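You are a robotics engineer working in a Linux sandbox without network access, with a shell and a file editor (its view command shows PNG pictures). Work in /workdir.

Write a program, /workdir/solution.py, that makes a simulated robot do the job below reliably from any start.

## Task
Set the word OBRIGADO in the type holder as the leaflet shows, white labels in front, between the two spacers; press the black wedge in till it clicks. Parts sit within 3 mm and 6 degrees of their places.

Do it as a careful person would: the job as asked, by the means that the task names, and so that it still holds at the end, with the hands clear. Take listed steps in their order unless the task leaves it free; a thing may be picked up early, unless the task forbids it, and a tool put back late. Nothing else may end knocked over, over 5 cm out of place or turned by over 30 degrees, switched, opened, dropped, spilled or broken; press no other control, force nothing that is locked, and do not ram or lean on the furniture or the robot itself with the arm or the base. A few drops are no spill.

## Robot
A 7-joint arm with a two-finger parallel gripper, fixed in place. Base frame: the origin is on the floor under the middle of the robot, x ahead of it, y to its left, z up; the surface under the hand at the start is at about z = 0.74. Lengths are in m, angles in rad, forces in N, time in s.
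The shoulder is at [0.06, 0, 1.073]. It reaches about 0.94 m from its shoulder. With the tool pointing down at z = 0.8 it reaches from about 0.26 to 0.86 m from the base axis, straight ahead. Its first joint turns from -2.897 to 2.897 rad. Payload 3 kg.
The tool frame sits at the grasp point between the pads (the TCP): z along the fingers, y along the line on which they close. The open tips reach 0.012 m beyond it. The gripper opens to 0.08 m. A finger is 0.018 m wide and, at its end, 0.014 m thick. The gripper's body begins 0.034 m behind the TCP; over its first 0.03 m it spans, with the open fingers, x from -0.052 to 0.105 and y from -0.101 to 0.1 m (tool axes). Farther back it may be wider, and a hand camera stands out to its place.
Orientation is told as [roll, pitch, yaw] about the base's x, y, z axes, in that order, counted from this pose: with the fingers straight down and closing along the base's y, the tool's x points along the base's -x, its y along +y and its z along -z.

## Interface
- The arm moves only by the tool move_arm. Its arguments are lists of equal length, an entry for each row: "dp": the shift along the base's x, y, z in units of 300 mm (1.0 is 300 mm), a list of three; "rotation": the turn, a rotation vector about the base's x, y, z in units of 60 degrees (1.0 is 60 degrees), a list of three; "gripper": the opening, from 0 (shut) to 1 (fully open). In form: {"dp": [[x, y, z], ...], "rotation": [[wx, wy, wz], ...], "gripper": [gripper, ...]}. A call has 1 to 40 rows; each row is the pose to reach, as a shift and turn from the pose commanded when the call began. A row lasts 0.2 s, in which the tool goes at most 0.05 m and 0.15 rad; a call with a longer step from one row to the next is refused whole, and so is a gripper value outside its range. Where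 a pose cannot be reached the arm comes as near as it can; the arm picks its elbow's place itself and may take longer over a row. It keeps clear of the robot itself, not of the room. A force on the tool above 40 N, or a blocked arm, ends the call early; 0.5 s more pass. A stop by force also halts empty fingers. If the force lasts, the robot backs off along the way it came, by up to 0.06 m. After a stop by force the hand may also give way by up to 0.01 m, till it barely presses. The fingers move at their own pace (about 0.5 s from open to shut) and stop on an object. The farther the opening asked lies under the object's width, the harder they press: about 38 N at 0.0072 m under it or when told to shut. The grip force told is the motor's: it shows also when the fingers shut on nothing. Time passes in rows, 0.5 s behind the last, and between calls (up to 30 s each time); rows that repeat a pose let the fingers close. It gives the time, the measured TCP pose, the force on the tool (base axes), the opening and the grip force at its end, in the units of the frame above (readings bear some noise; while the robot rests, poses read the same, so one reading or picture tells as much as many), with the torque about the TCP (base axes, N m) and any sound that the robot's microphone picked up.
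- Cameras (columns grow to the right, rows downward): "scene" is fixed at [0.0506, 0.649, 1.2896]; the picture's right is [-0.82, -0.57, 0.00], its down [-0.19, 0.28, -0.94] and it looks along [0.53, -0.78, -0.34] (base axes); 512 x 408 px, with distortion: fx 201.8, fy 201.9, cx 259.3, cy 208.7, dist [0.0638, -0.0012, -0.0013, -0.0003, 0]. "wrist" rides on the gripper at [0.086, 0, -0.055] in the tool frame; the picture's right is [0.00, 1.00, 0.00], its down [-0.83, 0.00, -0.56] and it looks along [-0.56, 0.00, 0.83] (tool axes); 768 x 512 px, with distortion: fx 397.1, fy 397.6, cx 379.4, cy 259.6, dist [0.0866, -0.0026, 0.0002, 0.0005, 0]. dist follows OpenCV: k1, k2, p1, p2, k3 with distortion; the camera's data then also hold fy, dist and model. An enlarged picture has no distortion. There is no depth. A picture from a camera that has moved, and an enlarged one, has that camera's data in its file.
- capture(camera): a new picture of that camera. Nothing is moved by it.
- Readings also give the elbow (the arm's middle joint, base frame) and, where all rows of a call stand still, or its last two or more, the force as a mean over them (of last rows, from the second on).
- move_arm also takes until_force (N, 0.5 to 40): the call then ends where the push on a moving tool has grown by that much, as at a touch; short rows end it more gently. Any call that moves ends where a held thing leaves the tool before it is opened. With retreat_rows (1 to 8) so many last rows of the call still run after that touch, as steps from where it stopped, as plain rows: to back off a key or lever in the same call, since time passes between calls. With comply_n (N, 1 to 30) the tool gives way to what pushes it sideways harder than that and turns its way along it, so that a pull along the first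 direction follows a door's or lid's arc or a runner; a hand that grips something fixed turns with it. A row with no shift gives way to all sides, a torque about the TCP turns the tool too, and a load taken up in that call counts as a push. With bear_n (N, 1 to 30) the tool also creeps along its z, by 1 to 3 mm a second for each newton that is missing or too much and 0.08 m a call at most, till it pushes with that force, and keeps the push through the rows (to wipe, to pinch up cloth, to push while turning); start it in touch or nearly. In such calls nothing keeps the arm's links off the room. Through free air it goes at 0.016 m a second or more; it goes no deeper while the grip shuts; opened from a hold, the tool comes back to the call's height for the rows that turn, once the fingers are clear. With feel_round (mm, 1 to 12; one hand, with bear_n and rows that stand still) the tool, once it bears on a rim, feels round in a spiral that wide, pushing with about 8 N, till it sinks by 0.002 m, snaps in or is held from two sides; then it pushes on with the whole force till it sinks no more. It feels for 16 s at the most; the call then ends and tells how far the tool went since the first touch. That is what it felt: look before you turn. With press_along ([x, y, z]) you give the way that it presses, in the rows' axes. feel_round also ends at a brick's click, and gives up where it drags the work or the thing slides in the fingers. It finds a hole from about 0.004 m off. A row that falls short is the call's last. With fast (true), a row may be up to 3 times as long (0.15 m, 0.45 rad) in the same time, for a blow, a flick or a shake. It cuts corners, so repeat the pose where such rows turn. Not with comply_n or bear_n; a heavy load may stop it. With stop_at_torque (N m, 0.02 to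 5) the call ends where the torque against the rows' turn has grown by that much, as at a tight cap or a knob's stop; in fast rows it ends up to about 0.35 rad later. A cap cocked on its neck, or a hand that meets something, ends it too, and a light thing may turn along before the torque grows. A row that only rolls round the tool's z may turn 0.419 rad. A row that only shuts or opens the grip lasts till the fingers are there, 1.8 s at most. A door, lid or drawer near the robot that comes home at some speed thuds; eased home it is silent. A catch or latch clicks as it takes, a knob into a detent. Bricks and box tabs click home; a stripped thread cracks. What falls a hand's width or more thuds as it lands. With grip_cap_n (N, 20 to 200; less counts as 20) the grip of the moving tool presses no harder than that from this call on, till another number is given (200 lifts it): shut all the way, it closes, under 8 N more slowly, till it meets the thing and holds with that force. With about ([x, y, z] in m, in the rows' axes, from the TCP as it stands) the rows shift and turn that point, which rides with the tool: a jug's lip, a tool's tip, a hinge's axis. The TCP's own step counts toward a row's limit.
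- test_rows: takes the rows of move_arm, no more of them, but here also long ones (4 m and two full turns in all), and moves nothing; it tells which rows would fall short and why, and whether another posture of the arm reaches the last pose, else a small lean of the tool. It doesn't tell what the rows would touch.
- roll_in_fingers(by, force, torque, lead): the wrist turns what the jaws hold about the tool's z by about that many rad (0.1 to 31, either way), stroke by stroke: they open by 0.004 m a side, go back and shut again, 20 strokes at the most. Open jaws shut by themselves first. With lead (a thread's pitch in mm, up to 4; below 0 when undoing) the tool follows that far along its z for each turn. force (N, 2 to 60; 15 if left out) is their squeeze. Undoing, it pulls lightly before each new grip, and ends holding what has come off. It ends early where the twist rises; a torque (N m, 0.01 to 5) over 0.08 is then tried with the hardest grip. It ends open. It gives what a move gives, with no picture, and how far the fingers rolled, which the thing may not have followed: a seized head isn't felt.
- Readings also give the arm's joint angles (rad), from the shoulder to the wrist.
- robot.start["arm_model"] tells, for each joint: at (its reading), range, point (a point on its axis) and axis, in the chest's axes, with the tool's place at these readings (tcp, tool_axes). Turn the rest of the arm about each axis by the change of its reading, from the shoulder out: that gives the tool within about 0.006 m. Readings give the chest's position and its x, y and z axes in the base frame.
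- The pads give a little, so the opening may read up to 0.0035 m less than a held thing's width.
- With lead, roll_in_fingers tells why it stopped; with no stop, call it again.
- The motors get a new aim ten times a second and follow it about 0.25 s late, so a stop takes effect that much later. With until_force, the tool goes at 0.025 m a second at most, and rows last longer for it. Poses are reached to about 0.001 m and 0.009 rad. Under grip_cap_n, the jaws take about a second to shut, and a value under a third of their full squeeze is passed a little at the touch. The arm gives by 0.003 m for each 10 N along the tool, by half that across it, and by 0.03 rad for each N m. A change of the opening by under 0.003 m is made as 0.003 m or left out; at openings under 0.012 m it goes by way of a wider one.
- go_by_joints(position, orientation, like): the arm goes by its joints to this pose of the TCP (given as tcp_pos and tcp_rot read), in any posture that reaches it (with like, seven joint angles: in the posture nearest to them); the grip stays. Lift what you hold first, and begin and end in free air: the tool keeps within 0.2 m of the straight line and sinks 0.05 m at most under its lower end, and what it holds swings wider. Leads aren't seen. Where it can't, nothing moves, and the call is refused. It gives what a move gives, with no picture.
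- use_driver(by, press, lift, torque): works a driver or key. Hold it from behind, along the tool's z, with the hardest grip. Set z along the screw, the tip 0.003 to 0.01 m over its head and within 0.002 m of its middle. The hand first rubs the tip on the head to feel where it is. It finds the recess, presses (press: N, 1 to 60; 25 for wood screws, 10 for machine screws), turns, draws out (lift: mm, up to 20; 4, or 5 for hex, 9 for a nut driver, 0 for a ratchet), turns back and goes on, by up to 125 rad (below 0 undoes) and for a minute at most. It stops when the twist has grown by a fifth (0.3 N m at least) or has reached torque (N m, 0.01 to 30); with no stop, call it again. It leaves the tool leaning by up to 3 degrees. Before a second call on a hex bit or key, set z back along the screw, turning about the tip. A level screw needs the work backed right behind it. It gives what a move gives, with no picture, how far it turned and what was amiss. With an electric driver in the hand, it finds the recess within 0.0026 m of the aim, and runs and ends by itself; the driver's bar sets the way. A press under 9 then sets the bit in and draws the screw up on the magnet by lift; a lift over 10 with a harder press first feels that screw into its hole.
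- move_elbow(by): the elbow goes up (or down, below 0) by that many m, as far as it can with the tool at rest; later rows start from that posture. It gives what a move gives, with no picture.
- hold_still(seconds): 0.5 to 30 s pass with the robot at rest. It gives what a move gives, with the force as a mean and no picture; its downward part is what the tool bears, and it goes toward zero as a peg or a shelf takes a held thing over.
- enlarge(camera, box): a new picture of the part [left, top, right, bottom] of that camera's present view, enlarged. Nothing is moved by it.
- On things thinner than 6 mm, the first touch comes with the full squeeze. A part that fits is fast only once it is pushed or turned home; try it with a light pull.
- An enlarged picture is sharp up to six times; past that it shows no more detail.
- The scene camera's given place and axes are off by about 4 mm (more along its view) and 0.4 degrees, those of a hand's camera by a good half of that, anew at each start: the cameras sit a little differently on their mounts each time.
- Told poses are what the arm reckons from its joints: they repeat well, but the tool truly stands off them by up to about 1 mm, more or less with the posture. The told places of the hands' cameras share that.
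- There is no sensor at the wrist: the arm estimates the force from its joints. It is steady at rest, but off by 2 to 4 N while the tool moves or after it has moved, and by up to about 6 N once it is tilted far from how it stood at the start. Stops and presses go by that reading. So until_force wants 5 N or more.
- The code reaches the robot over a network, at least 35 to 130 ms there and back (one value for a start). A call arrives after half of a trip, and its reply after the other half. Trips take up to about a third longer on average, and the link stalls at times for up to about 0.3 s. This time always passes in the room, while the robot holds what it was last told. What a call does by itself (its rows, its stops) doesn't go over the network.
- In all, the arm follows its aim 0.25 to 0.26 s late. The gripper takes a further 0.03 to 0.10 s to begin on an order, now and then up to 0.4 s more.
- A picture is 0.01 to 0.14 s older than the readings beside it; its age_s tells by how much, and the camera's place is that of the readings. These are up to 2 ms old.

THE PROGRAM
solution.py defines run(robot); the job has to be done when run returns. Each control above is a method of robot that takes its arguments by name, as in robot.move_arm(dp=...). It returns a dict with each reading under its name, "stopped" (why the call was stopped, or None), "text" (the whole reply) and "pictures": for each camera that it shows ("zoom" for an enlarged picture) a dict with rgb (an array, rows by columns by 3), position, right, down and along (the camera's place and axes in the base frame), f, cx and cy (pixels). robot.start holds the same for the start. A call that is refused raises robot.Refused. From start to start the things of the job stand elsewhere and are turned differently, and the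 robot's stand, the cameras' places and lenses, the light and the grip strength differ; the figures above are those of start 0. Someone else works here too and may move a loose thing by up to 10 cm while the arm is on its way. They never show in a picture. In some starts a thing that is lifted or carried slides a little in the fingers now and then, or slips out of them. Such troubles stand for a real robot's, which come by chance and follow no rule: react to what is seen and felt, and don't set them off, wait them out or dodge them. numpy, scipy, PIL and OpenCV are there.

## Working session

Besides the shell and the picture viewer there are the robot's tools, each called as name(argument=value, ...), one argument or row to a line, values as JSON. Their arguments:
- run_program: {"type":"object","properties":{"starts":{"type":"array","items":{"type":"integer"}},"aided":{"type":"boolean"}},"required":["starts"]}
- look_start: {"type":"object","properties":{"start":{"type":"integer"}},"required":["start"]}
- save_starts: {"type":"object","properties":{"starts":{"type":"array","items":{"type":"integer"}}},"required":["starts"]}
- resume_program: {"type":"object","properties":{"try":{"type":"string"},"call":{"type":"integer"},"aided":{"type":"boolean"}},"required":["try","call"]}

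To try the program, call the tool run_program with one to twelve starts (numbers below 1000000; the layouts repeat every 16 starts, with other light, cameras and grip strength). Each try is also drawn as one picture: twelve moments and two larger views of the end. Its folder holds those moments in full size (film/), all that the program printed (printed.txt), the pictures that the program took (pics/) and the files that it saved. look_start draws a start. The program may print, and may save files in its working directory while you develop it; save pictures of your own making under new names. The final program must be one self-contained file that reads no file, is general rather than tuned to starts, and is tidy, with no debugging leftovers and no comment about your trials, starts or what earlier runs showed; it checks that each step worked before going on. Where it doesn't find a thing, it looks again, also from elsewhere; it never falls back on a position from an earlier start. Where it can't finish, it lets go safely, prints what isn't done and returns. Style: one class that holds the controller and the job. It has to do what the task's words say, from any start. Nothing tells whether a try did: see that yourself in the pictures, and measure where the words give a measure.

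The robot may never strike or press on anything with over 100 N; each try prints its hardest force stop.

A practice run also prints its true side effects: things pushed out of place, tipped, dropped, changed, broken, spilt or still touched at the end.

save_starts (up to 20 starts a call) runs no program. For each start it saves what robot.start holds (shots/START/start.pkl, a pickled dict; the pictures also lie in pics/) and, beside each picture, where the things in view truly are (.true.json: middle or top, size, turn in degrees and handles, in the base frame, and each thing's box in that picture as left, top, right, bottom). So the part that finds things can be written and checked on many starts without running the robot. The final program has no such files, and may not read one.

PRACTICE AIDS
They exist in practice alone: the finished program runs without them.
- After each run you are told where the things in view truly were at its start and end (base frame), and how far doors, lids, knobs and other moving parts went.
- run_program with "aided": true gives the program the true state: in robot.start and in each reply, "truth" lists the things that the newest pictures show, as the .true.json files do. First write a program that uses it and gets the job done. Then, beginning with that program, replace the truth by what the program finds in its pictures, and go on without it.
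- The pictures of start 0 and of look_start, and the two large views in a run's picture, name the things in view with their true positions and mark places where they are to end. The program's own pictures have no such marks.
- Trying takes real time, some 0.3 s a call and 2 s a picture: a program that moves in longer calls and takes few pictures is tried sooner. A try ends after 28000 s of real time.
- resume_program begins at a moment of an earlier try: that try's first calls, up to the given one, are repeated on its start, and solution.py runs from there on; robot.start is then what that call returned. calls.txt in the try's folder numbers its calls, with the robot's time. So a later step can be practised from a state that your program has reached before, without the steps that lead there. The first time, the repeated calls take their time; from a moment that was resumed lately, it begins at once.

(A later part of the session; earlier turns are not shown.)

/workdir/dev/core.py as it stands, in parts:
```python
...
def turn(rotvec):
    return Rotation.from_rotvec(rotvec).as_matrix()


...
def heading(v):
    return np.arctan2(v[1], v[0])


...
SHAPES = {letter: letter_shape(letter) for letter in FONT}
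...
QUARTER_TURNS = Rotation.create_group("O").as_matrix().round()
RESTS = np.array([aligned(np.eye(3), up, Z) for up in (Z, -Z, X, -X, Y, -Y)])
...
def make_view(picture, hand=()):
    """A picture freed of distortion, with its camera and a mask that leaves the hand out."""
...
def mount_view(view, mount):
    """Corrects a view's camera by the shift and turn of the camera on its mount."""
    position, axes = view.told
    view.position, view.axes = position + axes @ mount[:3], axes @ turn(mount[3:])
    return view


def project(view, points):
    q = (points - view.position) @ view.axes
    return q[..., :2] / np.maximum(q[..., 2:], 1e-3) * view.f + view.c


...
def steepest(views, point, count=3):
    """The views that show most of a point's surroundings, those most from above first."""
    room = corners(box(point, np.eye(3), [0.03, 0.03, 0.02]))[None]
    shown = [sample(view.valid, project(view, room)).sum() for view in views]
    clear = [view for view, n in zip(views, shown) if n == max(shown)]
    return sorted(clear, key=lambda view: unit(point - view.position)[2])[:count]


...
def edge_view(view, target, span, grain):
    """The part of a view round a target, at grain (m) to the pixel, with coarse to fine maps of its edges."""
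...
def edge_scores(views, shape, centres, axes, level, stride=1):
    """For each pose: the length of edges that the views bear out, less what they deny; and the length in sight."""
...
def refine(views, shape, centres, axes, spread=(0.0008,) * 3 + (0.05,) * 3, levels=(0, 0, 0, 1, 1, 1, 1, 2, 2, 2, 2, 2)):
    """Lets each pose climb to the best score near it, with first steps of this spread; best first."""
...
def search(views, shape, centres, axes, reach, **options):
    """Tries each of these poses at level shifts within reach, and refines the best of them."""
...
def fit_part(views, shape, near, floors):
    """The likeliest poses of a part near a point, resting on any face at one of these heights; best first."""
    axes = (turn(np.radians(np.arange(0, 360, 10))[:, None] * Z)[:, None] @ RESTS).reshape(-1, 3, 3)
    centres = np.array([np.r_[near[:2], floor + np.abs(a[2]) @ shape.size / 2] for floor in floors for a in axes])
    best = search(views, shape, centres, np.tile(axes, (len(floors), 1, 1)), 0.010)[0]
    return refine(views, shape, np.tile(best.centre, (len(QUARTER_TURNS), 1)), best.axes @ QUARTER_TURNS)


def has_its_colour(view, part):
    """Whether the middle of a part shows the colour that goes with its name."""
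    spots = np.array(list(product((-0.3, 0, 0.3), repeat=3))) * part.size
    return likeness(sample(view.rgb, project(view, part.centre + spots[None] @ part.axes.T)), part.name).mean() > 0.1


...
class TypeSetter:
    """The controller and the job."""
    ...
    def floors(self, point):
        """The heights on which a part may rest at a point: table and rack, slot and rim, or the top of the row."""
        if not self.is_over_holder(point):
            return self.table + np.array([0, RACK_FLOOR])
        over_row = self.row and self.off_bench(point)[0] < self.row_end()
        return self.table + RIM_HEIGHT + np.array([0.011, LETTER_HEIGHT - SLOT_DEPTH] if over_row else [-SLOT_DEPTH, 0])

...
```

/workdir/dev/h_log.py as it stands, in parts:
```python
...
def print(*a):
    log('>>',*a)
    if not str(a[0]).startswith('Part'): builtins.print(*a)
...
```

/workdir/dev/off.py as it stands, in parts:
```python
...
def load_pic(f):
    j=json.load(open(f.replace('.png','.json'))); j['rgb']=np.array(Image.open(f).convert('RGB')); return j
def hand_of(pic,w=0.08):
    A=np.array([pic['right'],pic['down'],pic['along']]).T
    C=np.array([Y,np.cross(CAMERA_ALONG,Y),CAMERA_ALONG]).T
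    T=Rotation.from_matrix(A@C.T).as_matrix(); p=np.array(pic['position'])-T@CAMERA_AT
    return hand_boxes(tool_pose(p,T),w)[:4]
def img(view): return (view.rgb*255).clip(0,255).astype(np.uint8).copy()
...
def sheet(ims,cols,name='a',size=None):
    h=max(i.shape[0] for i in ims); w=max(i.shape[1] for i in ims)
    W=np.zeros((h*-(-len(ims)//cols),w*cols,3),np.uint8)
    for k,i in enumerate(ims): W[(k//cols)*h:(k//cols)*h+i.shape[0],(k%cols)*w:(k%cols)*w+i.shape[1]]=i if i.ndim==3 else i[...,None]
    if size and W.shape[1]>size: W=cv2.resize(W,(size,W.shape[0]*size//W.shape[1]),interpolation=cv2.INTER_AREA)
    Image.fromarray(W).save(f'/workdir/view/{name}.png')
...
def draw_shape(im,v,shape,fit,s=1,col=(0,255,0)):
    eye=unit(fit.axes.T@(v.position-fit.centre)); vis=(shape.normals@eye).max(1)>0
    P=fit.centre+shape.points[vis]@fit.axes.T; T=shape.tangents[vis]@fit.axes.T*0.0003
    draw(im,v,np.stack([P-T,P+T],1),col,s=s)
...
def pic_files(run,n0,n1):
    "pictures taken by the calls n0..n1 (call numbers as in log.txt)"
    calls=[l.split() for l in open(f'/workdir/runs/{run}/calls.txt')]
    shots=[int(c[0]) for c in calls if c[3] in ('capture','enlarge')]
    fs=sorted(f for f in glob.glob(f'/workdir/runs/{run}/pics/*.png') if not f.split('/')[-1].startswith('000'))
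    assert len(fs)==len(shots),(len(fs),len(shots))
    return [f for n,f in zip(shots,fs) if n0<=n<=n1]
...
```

run_program(
  starts=[2,3,7,10,11,13],
  aided=true,
)

```text
start 2: the program ran to its end; ended at 707 s after 376 calls; force stops 0; side effects: none; picture: runs/027_start2/film.png
truly, at the start (base frame, m): type spacer middle [0.551, 0.156, 0.749], turned -75.0 degrees; letter o type middle [0.815, -0.052, 0.76], turned -79.0 degrees; letter b type middle [0.789, 0.284, 0.76], turned -73.0 degrees; letter r type middle [0.76, -0.063, 0.76], turned -79.0 degrees; letter i type middle [0.75, 0.22, 0.76], turned -73.0 degrees; letter g type middle [0.736, 0.267, 0.76], turned -73.0 degrees; letter a type middle [0.775, 0.331, 0.76], turned -73.0 degrees; letter d type middle [0.804, 0.237, 0.76], turned -73.0 degrees; letter o type middle [0.825, -0.1, 0.76], turned -79.0 degrees; type spacer middle [0.533, 0.243, 0.749], turned 68.0 degrees; type wedge middle [0.582, 0.101, 0.748], turned 59.0 degrees; letter e type middle [0.721, 0.314, 0.76], turned -73.0 degrees; light type rack middle [0.762, 0.275, 0.745], turned -73.0 degrees; clear lock plate middle [0.643, 0.515, 0.748], turned -90.0 degrees
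truly, at the end (base frame, m): type spacer middle [0.551, 0.156, 0.749], turned -75.0 degrees; letter o type middle [0.643, 0.164, 0.776], turned -89.0 degrees; letter b type middle [0.645, 0.145, 0.779], turned -85.0 degrees; letter r type middle [0.76, -0.063, 0.76], turned -79.0 degrees; letter i type middle [0.75, 0.22, 0.76], turned -73.0 degrees; letter g type middle [0.736, 0.267, 0.76], turned -73.0 degrees; letter a type middle [0.774, 0.331, 0.76], turned -73.0 degrees; letter d type middle [0.804, 0.237, 0.76], turned -73.0 degrees; letter o type middle [0.824, -0.1, 0.76], turned -79.0 degrees; type spacer middle [0.643, 0.18, 0.774], turned 91.0 degrees; type wedge middle [0.582, 0.101, 0.748], turned 59.0 degrees; letter e type middle [0.721, 0.314, 0.76], turned -73.0 degrees; spindle knob middle [0.819, 0.473, 0.782], turned -90.0 degrees; light type rack middle [0.762, 0.275, 0.745], turned -73.0 degrees; spacer sleeve middle [0.759, 0.475, 0.76], turned -90.0 degrees; lever key middle [0.821, 0.535, 0.784], turned -90.0 degrees
Not done: no loose B was found. Still to set: B, R, I, G, A, D, O, spacer, wedge.

start 3: the program ran to its end; ended at 1022 s after 554 calls; force stops 0; side effects: none; picture: runs/027_start3/film.png
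truly, at the start (base frame, m): type spacer middle [0.433, 0.189, 0.749], turned -73.0 degrees; letter o type middle [0.756, -0.118, 0.76], turned -67.0 degrees; letter b type middle [0.725, 0.181, 0.76], turned -91.0 degrees; letter r type middle [0.705, -0.14, 0.76], turned -67.0 degrees; letter i type middle [0.668, 0.133, 0.76], turned -91.0 degrees; letter g type middle [0.669, 0.182, 0.76], turned -91.0 degrees; letter a type middle [0.726, 0.229, 0.76], turned -91.0 degrees; letter d type middle [0.724, 0.132, 0.76], turned -91.0 degrees; letter o type middle [0.776, -0.163, 0.76], turned -67.0 degrees; type spacer middle [0.549, 0.184, 0.749], turned 168.0 degrees; type wedge middle [0.678, -0.006, 0.748], turned 82.0 degrees; letter e type middle [0.67, 0.231, 0.76], turned -91.0 degrees; light type rack middle [0.697, 0.181, 0.745], turned -91.0 degrees; letter p type middle [0.686, -0.095, 0.76], turned -67.0 degrees; letter l type middle [0.737, -0.073, 0.76], turned -67.0 degrees
truly, at the end (base frame, m): type spacer middle [0.593, 0.13, 0.774], turned -90.0 degrees; letter o type middle [0.756, -0.118, 0.76], turned -67.0 degrees; letter b type middle [0.593, 0.098, 0.776], turned -90.0 degrees; letter r type middle [0.593, 0.083, 0.776], turned -90.0 degrees; letter i type middle [0.593, 0.07, 0.776], turned -90.0 degrees; letter g type middle [0.593, 0.056, 0.776], turned -90.0 degrees; letter a type middle [0.593, 0.038, 0.776], turned -90.0 degrees; letter d type middle [0.591, 0.009, 0.779], turned -95.0 degrees; letter o type middle [0.593, 0.114, 0.776], turned -90.0 degrees; type spacer middle [0.549, 0.184, 0.749], turned 168.0 degrees; type wedge middle [0.678, -0.006, 0.748], turned 82.0 degrees; letter e type middle [0.67, 0.231, 0.76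], turned -91.0 degrees; light type rack middle [0.697, 0.181, 0.745], turned -91.0 degrees; spindle knob middle [0.769, 0.423, 0.782], turned -90.0 degrees; knob board middle [0.743, 0.455, 0.757], turned -90.0 degrees; type leaflet middle [0.935, 0.034, 0.873], turned -90.0 degrees
Not done: no loose D was found. Still to set: D, O, spacer, wedge.

start 7: the program ran to its end; ended at 1502 s after 877 calls; force stops 0; side effects: none; picture: runs/027_start7/film.png
truly, at the start (base frame, m): type spacer middle [0.518, 0.263, 0.749], turned -107.0 degrees; letter o type middle [0.822, 0.014, 0.76], turned -84.0 degrees; letter b type middle [0.801, 0.288, 0.76], turned -79.0 degrees; letter r type middle [0.766, 0.008, 0.76], turned -84.0 degrees; letter i type middle [0.755, 0.23, 0.76], turned -79.0 degrees; letter g type middle [0.746, 0.278, 0.76], turned -79.0 degrees; letter a type middle [0.792, 0.337, 0.76], turned -79.0 degrees; letter d type middle [0.81, 0.24, 0.76], turned -79.0 degrees; letter o type middle [0.827, -0.035, 0.76], turned -84.0 degrees; type spacer middle [0.574, 0.279, 0.749], turned 45.0 degrees; type wedge middle [0.56, 0.059, 0.748], turned 58.0 degrees; letter u type middle [0.771, -0.04, 0.76], turned -84.0 degrees
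truly, at the end (base frame, m): type spacer middle [0.643, 0.038, 0.774], turned -90.0 degrees; letter o type middle [0.643, 0.164, 0.776], turned -90.0 degrees; letter b type middle [0.643, 0.148, 0.776], turned -90.0 degrees; letter r type middle [0.643, 0.133, 0.776], turned -90.0 degrees; letter i type middle [0.643, 0.12, 0.776], turned -90.0 degrees; letter g type middle [0.643, 0.106, 0.776], turned -90.0 degrees; letter a type middle [0.643, 0.088, 0.776], turned -90.0 degrees; letter d type middle [0.643, 0.071, 0.776], turned -90.0 degrees; letter o type middle [0.643, 0.054, 0.776], turned -90.0 degrees; type spacer middle [0.643, 0.18, 0.774], turned 90.0 degrees; type wedge middle [0.643, 0.021, 0.78], turned -90.0 degrees; letter p type middle [0.761, 0.057, 0.76], turned -84.0 degrees; letter l type middle [0.817, 0.063, 0.76], turned -84.0 degrees; letter u type middle [0.771, -0.04, 0.76], turned -84.0 degrees; dark type rack middle [0.794, 0.011, 0.745], turned -84.0 degrees; letter e type middle [0.733, 0.323, 0.76], turned -76.0 degrees
The word is set and the wedge is in.

start 10: the program ran to its end; ended at 1420 s after 850 calls; force stops 1, the hardest at 40 N; side effects: none; picture: runs/027_start10/film.png
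truly, at the start (base frame, m): type spacer middle [0.439, 0.224, 0.749], turned -89.0 degrees; letter o type middle [0.786, -0.056, 0.76], turned -92.0 degrees; letter b type middle [0.769, 0.276, 0.76], turned -105.0 degrees; letter r type middle [0.73, -0.054, 0.76], turned -92.0 degrees; letter i type middle [0.702, 0.243, 0.76], turned -105.0 degrees; letter g type middle [0.715, 0.291, 0.76], turned -105.0 degrees; letter a type middle [0.782, 0.323, 0.76], turned -105.0 degrees; letter d type middle [0.756, 0.229, 0.76], turned -105.0 degrees; letter o type middle [0.784, -0.105, 0.76], turned -92.0 degrees; type spacer middle [0.612, 0.337, 0.749], turned -109.0 degrees; type wedge middle [0.635, -0.059, 0.748], turned -148.0 degrees; letter p type middle [0.731, -0.005, 0.76], turned -92.0 degrees; letter u type middle [0.728, -0.103, 0.76], turned -92.0 degrees
truly, at the end (base frame, m): type spacer middle [0.593, 0.037, 0.774], turned -90.0 degrees; letter o type middle [0.593, 0.054, 0.776], turned -90.0 degrees; letter b type middle [0.593, 0.148, 0.776], turned -90.0 degrees; letter r type middle [0.593, 0.133, 0.776], turned -90.0 degrees; letter i type middle [0.593, 0.12, 0.776], turned -90.0 degrees; letter g type middle [0.593, 0.106, 0.776], turned -90.0 degrees; letter a type middle [0.593, 0.088, 0.776], turned -90.0 degrees; letter d type middle [0.593, 0.071, 0.776], turned -90.0 degrees; letter o type middle [0.593, 0.164, 0.776], turned -90.0 degrees; type spacer middle [0.593, 0.18, 0.774], turned 90.0 degrees; type wedge middle [0.593, 0.021, 0.78], turned -90.0 degrees; letter p type middle [0.731, -0.005, 0.76], turned -92.0 degrees; letter l type middle [0.787, -0.007, 0.76], turned -92.0 degrees; letter u type middle [0.728, -0.103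, 0.76], turned -92.0 degrees; dark type rack middle [0.758, -0.055, 0.745], turned -92.0 degrees; light type rack middle [0.741, 0.284, 0.745], turned -105.0 degrees
The word is set and the wedge is in.

start 11: the program ran to its end; ended at 1205 s after 597 calls; force stops 0; side effects: none; picture: runs/027_start11/film.png
truly, at the start (base frame, m): type spacer middle [0.528, 0.381, 0.749], turned -128.0 degrees; letter o type middle [0.672, -0.043, 0.76], turned -69.0 degrees; letter b type middle [0.735, 0.267, 0.76], turned -94.0 degrees; letter r type middle [0.62, -0.063, 0.76], turned -69.0 degrees; letter i type middle [0.675, 0.222, 0.76], turned -94.0 degrees; letter g type middle [0.679, 0.271, 0.76], turned -94.0 degrees; letter a type middle [0.738, 0.316, 0.76], turned -94.0 degrees; letter d type middle [0.731, 0.218, 0.76], turned -94.0 degrees; letter o type middle [0.69, -0.089, 0.76], turned -69.0 degrees; type spacer middle [0.564, 0.316, 0.749], turned 145.0 degrees; type wedge middle [0.741, 0.145, 0.748], turned 63.0 degrees; letter p type middle [0.602, -0.017, 0.76], turned -69.0 degrees; letter l type middle [0.654, 0.003, 0.76], turned -69.0 degrees; letter u type middle [0.637, -0.109, 0.76], turned -69.0 degrees; dark type rack middle [0.646, -0.053, 0.745], turned -69.0 degrees; light type rack middle [0.707, 0.269, 0.745], turned -94.0 degrees
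truly, at the end (base frame, m): type spacer middle [0.593, 0.23, 0.774], turned -90.0 degrees; letter o type middle [0.672, -0.043, 0.76], turned -69.0 degrees; letter b type middle [0.593, 0.198, 0.776], turned -90.0 degrees; letter r type middle [0.593, 0.15, 0.775], turned 176.0 degrees; letter i type middle [0.675, 0.222, 0.76], turned -94.0 degrees; letter g type middle [0.679, 0.271, 0.76], turned -94.0 degrees; letter a type middle [0.738, 0.316, 0.76], turned -94.0 degrees; letter d type middle [0.731, 0.218, 0.76], turned -94.0 degrees; letter o type middle [0.593, 0.214, 0.776], turned -90.0 degrees; type spacer middle [0.564, 0.316, 0.749], turned 145.0 degrees; type wedge middle [0.741, 0.145, 0.748], turned 63.0 degrees; letter e type middle [0.683, 0.32, 0.76], turned -94.0 degrees; light type rack middle [0.707, 0.269, 0.745], turned -94.0 degrees; letter l type middle [0.654, 0.003, 0.76], turned -69.0 degrees; letter p type middle [0.602, -0.017, 0.76], turned -69.0 degrees; type leaflet middle [0.905, 0.095, 0.873], turned -88.0 degrees
Not done: no loose R was found. Still to set: R, I, G, A, D, O, spacer, wedge.

start 13: the program ran to its end; ended at 1709 s after 991 calls; force stops 0; side effects: none; picture: runs/027_start13/film.png
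truly, at the start (base frame, m): type spacer middle [0.492, -0.601, 0.749], turned -170.0 degrees; letter o type middle [0.148, -0.693, 0.76], turned -162.0 degrees; letter b type middle [0.384, -0.687, 0.76], turned -179.0 degrees; letter r type middle [0.131, -0.64, 0.76], turned -162.0 degrees; letter i type middle [0.333, -0.632, 0.76], turned -179.0 degrees; letter g type middle [0.382, -0.631, 0.76], turned -179.0 degrees; letter a type middle [0.433, -0.686, 0.76], turned -179.0 degrees; letter d type middle [0.335, -0.688, 0.76], turned -179.0 degrees; letter o type middle [0.101, -0.708, 0.76], turned -162.0 degrees; type spacer middle [0.408, -0.509, 0.749], turned 164.0 degrees; type wedge middle [0.264, -0.446, 0.748], turned -154.0 degrees
truly, at the end (base frame, m): type spacer middle [0.33, -0.543, 0.774], turned -180.0 degrees; letter o type middle [0.314, -0.543, 0.776], turned 0.0 degrees; letter b type middle [0.298, -0.543, 0.776], turned -180.0 degrees; letter r type middle [0.283, -0.543, 0.776], turned -180.0 degrees; letter i type middle [0.27, -0.543, 0.776], turned 0.0 degrees; letter g type middle [0.256, -0.543, 0.776], turned -180.0 degrees; letter a type middle [0.238, -0.543, 0.776], turned -180.0 degrees; letter d type middle [0.221, -0.543, 0.776], turned -180.0 degrees; letter o type middle [0.204, -0.543, 0.776], turned -180.0 degrees; type spacer middle [0.188, -0.543, 0.773], turned -180.0 degrees; type wedge middle [0.172, -0.543, 0.78], turned 0.0 degrees; letter p type middle [0.177, -0.625, 0.76], turned -162.0 degrees; letter l type middle [0.194, -0.678, 0.76], turned -162.0 degrees; dark type rack middle [0.139, -0.667, 0.745], turned -162.0 degrees; light type rack middle [0.383, -0.659, 0.745], turned -179.0 degrees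; letter e type middle [0.431, -0.63, 0.76], turned -179.0 degrees
The word is set and the wedge is in.
```

```bash
cd /workdir && for r in 2 3 11; do echo == $r; tac runs/027_start$r/log.txt | sed '/DROP/q' | tac | cut -c1-170 | head -12; done; python - <<'EOF'
exec(open('/workdir/dev/off.py').read())
ims=[]
for r in (2,3,11):
    run=f'027_start{r}'; S,T=pickle.load(open(f'/workdir/runs/{run}/state.pkl','rb'))
    n=[k for k in S if k[1].startswith('rough')][-1][0]; st=S[[k for k in S if k[0]==n][0]]
    fs=pic_files(run,n-11,n)
    for f in fs[-5:-1:3]:
        v=make_view(load_pic(f)); mount_view(v,st['mount']); c=project(v,st['holder'].centre).astype(int)
        ims.append(cv2.resize(img(v)[max(0,c[1]-70):c[1]+70,max(0,c[0]-150):c[0]+150],None,fx=2,fy=2,interpolation=cv2.INTER_CUBIC))
sheet(ims,2)
EOF
```

```text
== 2
   ! DROP 1.04 [-0.042 -0.     0.081]
>> Part 3: injected drop.
#192 survey rack:0.18 rack:0.15 ULDOGPAREI missing ['B']
#192 rough_fits B 0.04 -0.03 0.01 -0.02 -0.09 | [-0.046  0.003  0.04 ] t45 (2.7s)
#201 inspect (B) None | letter d type d [ 78.9 -24.5  -4.3] yaw -73.0 tilt 0 (1.6s)
#210 inspect (B) None | light type rack d [21.7 19.9  1.2] yaw -73.0 tilt 0 (1.6s)
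#216 inspect (B) None | spacer sleeve d [ 26.4 -27.5  -5. ] yaw -90.0 tilt 0
#223 inspect (B) None | letter e type d [-40.1  69.6  -8.8] yaw -73.0 tilt 0
#236 survey rack:0.27 rack:0.21 IOPLUDGER missing ['B', 'A']
#236 rough_fits B 0.10 0.07 0.06 0.05 0.05 0.13 | [-0.046  0.003  0.04 ] t45 (1.8s)
#242 inspect (B) None | letter a type d [ 0.9 -1.7 -1. ] yaw -73.0 tilt 0
#252 inspect (B) None | letter d type d [ -3.6 -17.4  -1. ] yaw -73.0 tilt 0 (1.7s)
== 3
   ! DROP 1.05 [0.035 0.001 0.081]
>> Part 8: injected drop.
#375 survey rack:0.34 rack:0.11 LPEUO missing ['D']
#375 rough_fits D 0.07 0.04 0.03 0.04 -0.01 -0.03 | [ 0.043 -0.002  0.039] t39 (3.7s)
#384 inspect (D) None | letter e type d [52.5  1.8 -2.7] yaw -91.0 tilt 0 (1.8s)
#393 inspect (D) None | light type rack d [ 25.4 -59.4  -3.8] yaw -91.0 tilt 0 (1.9s)
#402 inspect (D) None | light type rack d [ 25.4 -58.9  -3.5] yaw -91.0 tilt 0 (2.0s)
#411 inspect (D) None | light type rack d [138.2  74.4   9.4] yaw -91.0 tilt 0 (2.0s)
#423 survey rack:0.15 rack:0.25 PLUOE missing ['D']
#423 rough_fits D 0.11 0.11 -0.01 -0.01 0.01 0.08 | [ 0.043 -0.002  0.039] t39 (3.4s)
#432 inspect (D) None | light type rack d [ 22.6 -58.5  11.7] yaw -91.0 tilt 0 (2.0s)
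#441 inspect (D) None | light type rack d [ 22.6 -58.6  11.6] yaw -91.0 tilt 0 (2.0s)
== 11
   ! DROP 0.86 [-0.023  0.     0.081]
>> Part 4: injected drop.
#219 survey rack:0.29 rack:0.14 OPALUDGEI missing ['R']
#219 rough_fits R 0.08* -0.03 -0.11 -0.05 -0.13 -0.13 | [0.001 0.    0.035] t90 (3.0s)
#228 inspect (R) None | letter r type d [-1.7 -4.  -1.9] yaw 176.0 tilt 90 (1.7s)
#237 inspect (R) None | letter u type d [-40.3  -0.  -19.4] yaw -69.0 tilt 0 (1.6s)
#246 inspect (R) None | dark type rack d [-26.3  -5.   -3.1] yaw -69.0 tilt 0 (1.6s)
#255 inspect (R) None | type wedge d [-55.4   4.9   4.6] yaw 63.0 tilt 90 (1.6s)
#267 survey rack:0.17 rack:0.16 OUIELPADG missing ['R']
#267 rough_fits R -0.08 0.03 0.00* -0.01 -0.16 -0.00 | [0.001 0.    0.035] t90 (3.0s)
#276 inspect (R) None | letter u type d [-41.2  -0.5 -20.3] yaw -69.0 tilt 0 (1.6s)
#285 inspect (R) None | letter i type d [ -2.7 -13.   -2. ] yaw -94.0 tilt 0 (1.7s)
```

View /workdir/view/a.png

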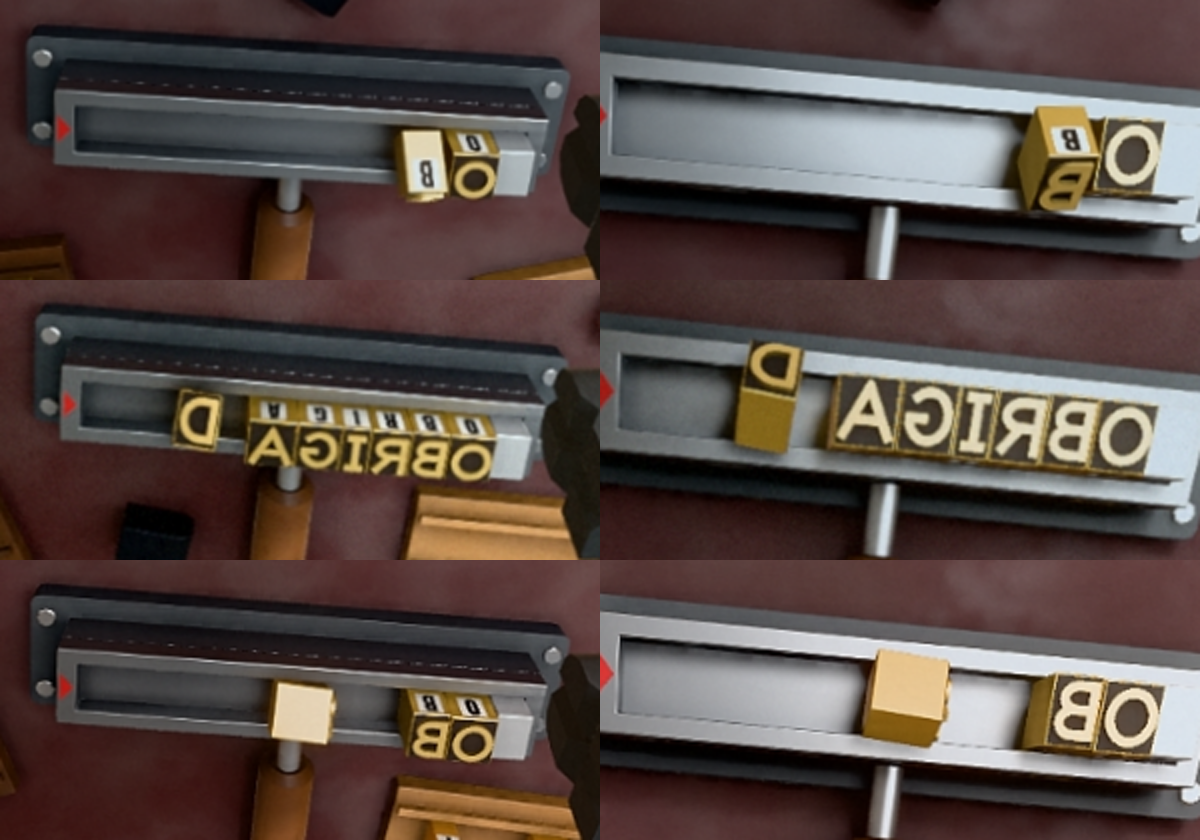

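```bash
cd /workdir && cat >> dev/off.py <<'EOF'
def state_at(run,n,tag=''):
    S,T=pickle.load(open(f'/workdir/runs/{run}/state.pkl','rb'))
    k=[k for k in S if k[0]<=n and k[1].startswith(tag)][-1]
    class Fake: start=dict(grip_width=0.08,tcp_pos=[0.45,0,1.0],tcp_rot=[0,0,0])
    t=TypeSetter(Fake()); vars(t).update(S[k]); t.can_reach=lambda *a:True
    return t,T
def views_of(run,n0,n1,t):
    out=[]
    for f in pic_files(run,n0,n1):
        p=load_pic(f); out.append(mount_view(make_view(p,hand_of(p) if 'wrist' in f else ()),t.mount))
    return out
def desc(p): return 'None' if p is None else f"{p.name} {p.centre.round(4)} yaw {np.degrees(heading(p.axes[:,0] if abs(p.axes[2,0])<.7 else p.axes[:,2])):.0f} up {p.axes[2].round(2)} q {getattr(p,'quality',0):.2f} s {getattr(p,'score',0):.3f}"
def overlay(V,fit,size=(420,280)):
    ims=[]
    for v in V:
        im=img(v); draw_shape(im,v,SHAPES[fit.name],fit); ims.append(cv2.resize(im,size,interpolation=cv2.INTER_AREA))
    return ims
EOF
python - <<'EOF'
exec(open('/workdir/dev/off.py').read())
run='027_start11'; t,T=state_at(run,219,'rough'); V=views_of(run,220,228,t)
q=[q for q in T[228] if 'letter r' in q['name']][0]; print(q)
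near=np.array(q['centre'])+[-0.0017,-0.004,-0.0019]
E=[edge_view(v,near,0.08,0.00027) for v in V]
for k in (2,3,4):
    f=fit_part(E[:k],SHAPES['R'],near,t.floors(near)); print(k,desc(f[0]),[has_its_colour(v,f[0]) for v in V])
sheet(overlay(V,f[0],(600,400)),2)
EOF
```

```text
{'name': 'letter r type', 'centre': [0.593, 0.15, 0.775], 'size': [0.015, 0.02, 0.023], 'yaw': 176.0, 'tilt': 90, 'foot_top_z': [0.764, 0.787]}
2 R [0.5874 0.1517 0.7769] yaw 89 up [-0.99 -0.1   0.09] q 0.04 s 0.011 [np.True_, np.True_, np.True_, np.True_]
3 R [0.5875 0.151  0.7765] yaw 88 up [ 0.99  0.11 -0.01] q -0.01 s -0.003 [np.True_, np.True_, np.True_, np.True_]
4 R [0.587  0.1497 0.7785] yaw 176 up [ 1.   -0.   -0.08] q -0.03 s -0.018 [np.True_, np.True_, np.True_, np.True_]
```

View /workdir/view/a.png

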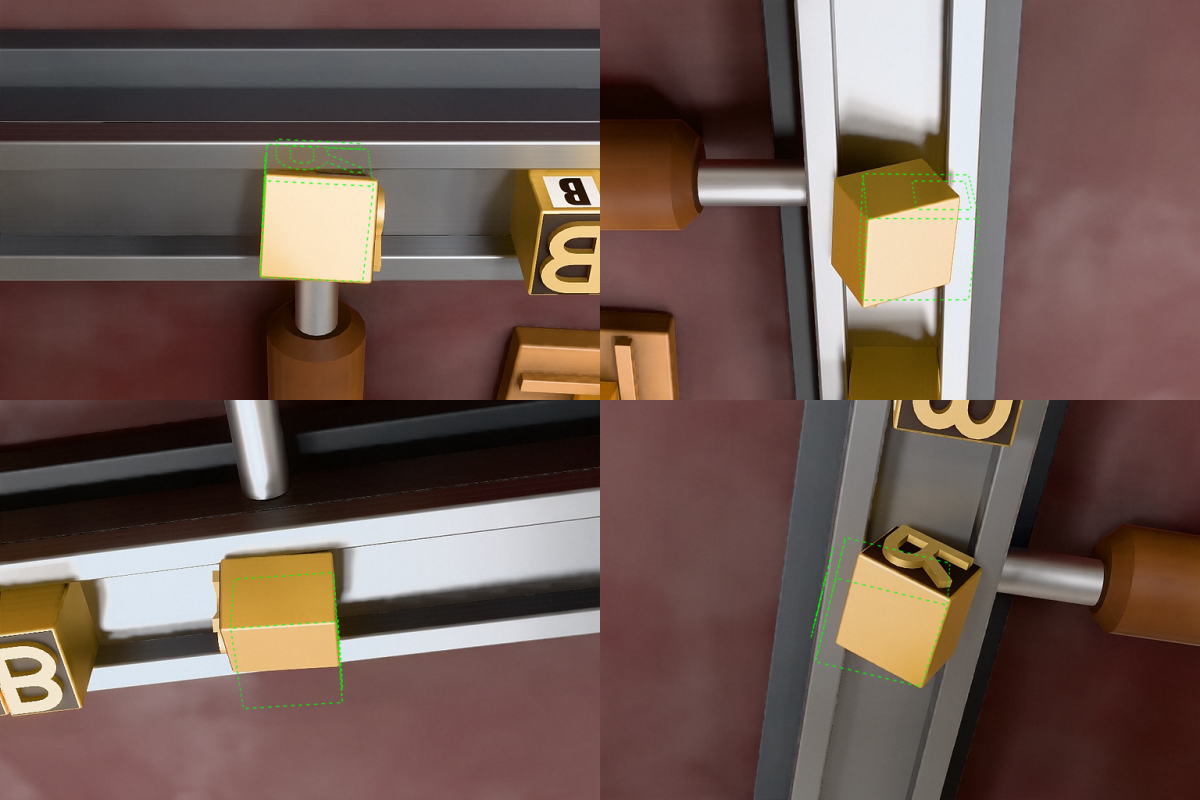

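```bash
cd /workdir && cat > /tmp/t2.py <<'EOF'
exec(open('/workdir/dev/off.py').read())
import time
cases=[]
for run,name in (('027_start2','B'),('027_start3','D'),('027_start11','R')):
    S,T=pickle.load(open(f'/workdir/runs/{run}/state.pkl','rb'))
    for n,tag in [k for k in S if k[1]=='rough '+name][-4:][:2]:
        t,_=state_at(run,n,'rough'); V=views_of(run,n-11,n,t)
        c=[np.array(q['centre']) for m in T if n-11<=m<=n for q in T[m] if q['name']==f'letter {name.lower()} type'][-1]
        near=c+[0.003,-0.005,0.003]
        cases.append((run,name,c,near,[edge_view(v,near,0.08,0.0005) for v in steepest(V,near)],t))
t,T=state_at('027_start11',219,'rough'); V=views_of('027_start11',220,228,t); c=np.array([0.593,0.15,0.775]); near=c+[-0.0017,-0.004,-0.0019]
for g in (0.00027,0.0005): cases.append(('insp','R',c,near,[edge_view(v,near,0.08,g) for v in V],t))
def finish(E,shape,best): return refine(E,shape,np.tile(best.centre,(24,1)),best.axes@QUARTER_TURNS)[0]
def climb(E,shape,near,N=200,seed=0):
    r=np.random.default_rng(seed)
    A=Rotation.random(N*40,random_state=seed).as_matrix(); C=near+r.uniform(-1,1,(N*40,3))*[0.008,0.008,0.006]
    s=edge_scores(E,shape,C,A,0,3)[0]; k=np.argsort(-s)[:N]
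    f=refine(E,shape,C[k],A[k],(0.002,)*3+(0.2,)*3,(0,)*6)[:12]
    return finish(E,shape,refine(E,shape,np.array([x.centre for x in f]),np.array([x.axes for x in f]))[0])
def family(E,shape,near,floors):
    rolls=np.array([turn(a*ax)@rest for rest in RESTS for ax in (X,Y) for a in np.radians([-30,-15,0,15,30,45])])
    axes=(turn(np.radians(np.arange(0,180,12))[:,None]*Z)[:,None]@rolls).reshape(-1,3,3)
    centres=np.array([np.r_[near[:2],f+np.abs(a[2])@shape.size/2] for f in floors for a in axes])
    return finish(E,shape,search(E,shape,centres,np.tile(axes,(len(floors),1,1)),0.008)[0])
if __name__=='__main__':
  for run,name,c,near,E,t in cases:
    out=f'{run} {name} '
    for fn in (lambda:climb(E,SHAPES[name],near),lambda:climb(E,SHAPES[name],near,80,1),lambda:family(E,SHAPES[name],near,t.table+np.array([0.0225,0.027]))):
        a=time.time(); f=fn(); out+=f'| q {f.quality:.2f} err {1000*np.linalg.norm(f.centre-c):.1f} {time.time()-a:.1f}s '
    print(out)
EOF
python /tmp/t2.py
```

```text
027_start2 B | q 0.11 err 1.1 0.9s | q 0.11 err 1.1 0.4s | q 0.11 err 1.1 1.2s 
027_start2 B | q 0.14 err 1.0 0.9s | q 0.14 err 1.0 0.5s | q 0.14 err 0.9 1.3s 
027_start3 D | q 0.06 err 1.7 1.0s | q 0.06 err 1.6 0.5s | q 0.06 err 1.6 1.3s 
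027_start3 D | q 0.11 err 1.5 0.7s | q 0.11 err 1.6 0.4s | q 0.11 err 1.5 0.9s 
027_start11 R | q 0.10 err 1.2 0.9s | q 0.10 err 1.2 0.5s | q 0.09 err 1.2 1.3s 
027_start11 R | q 0.06 err 1.6 1.0s | q 0.06 err 1.5 0.5s | q 0.06 err 1.5 1.3s 
insp R | q 0.20 err 1.3 1.3s | q 0.20 err 1.3 0.7s | q 0.21 err 1.3 1.8s 
insp R | q 0.15 err 1.3 1.1s | q 0.15 err 1.2 0.6s | q 0.15 err 1.2 1.7s 
```

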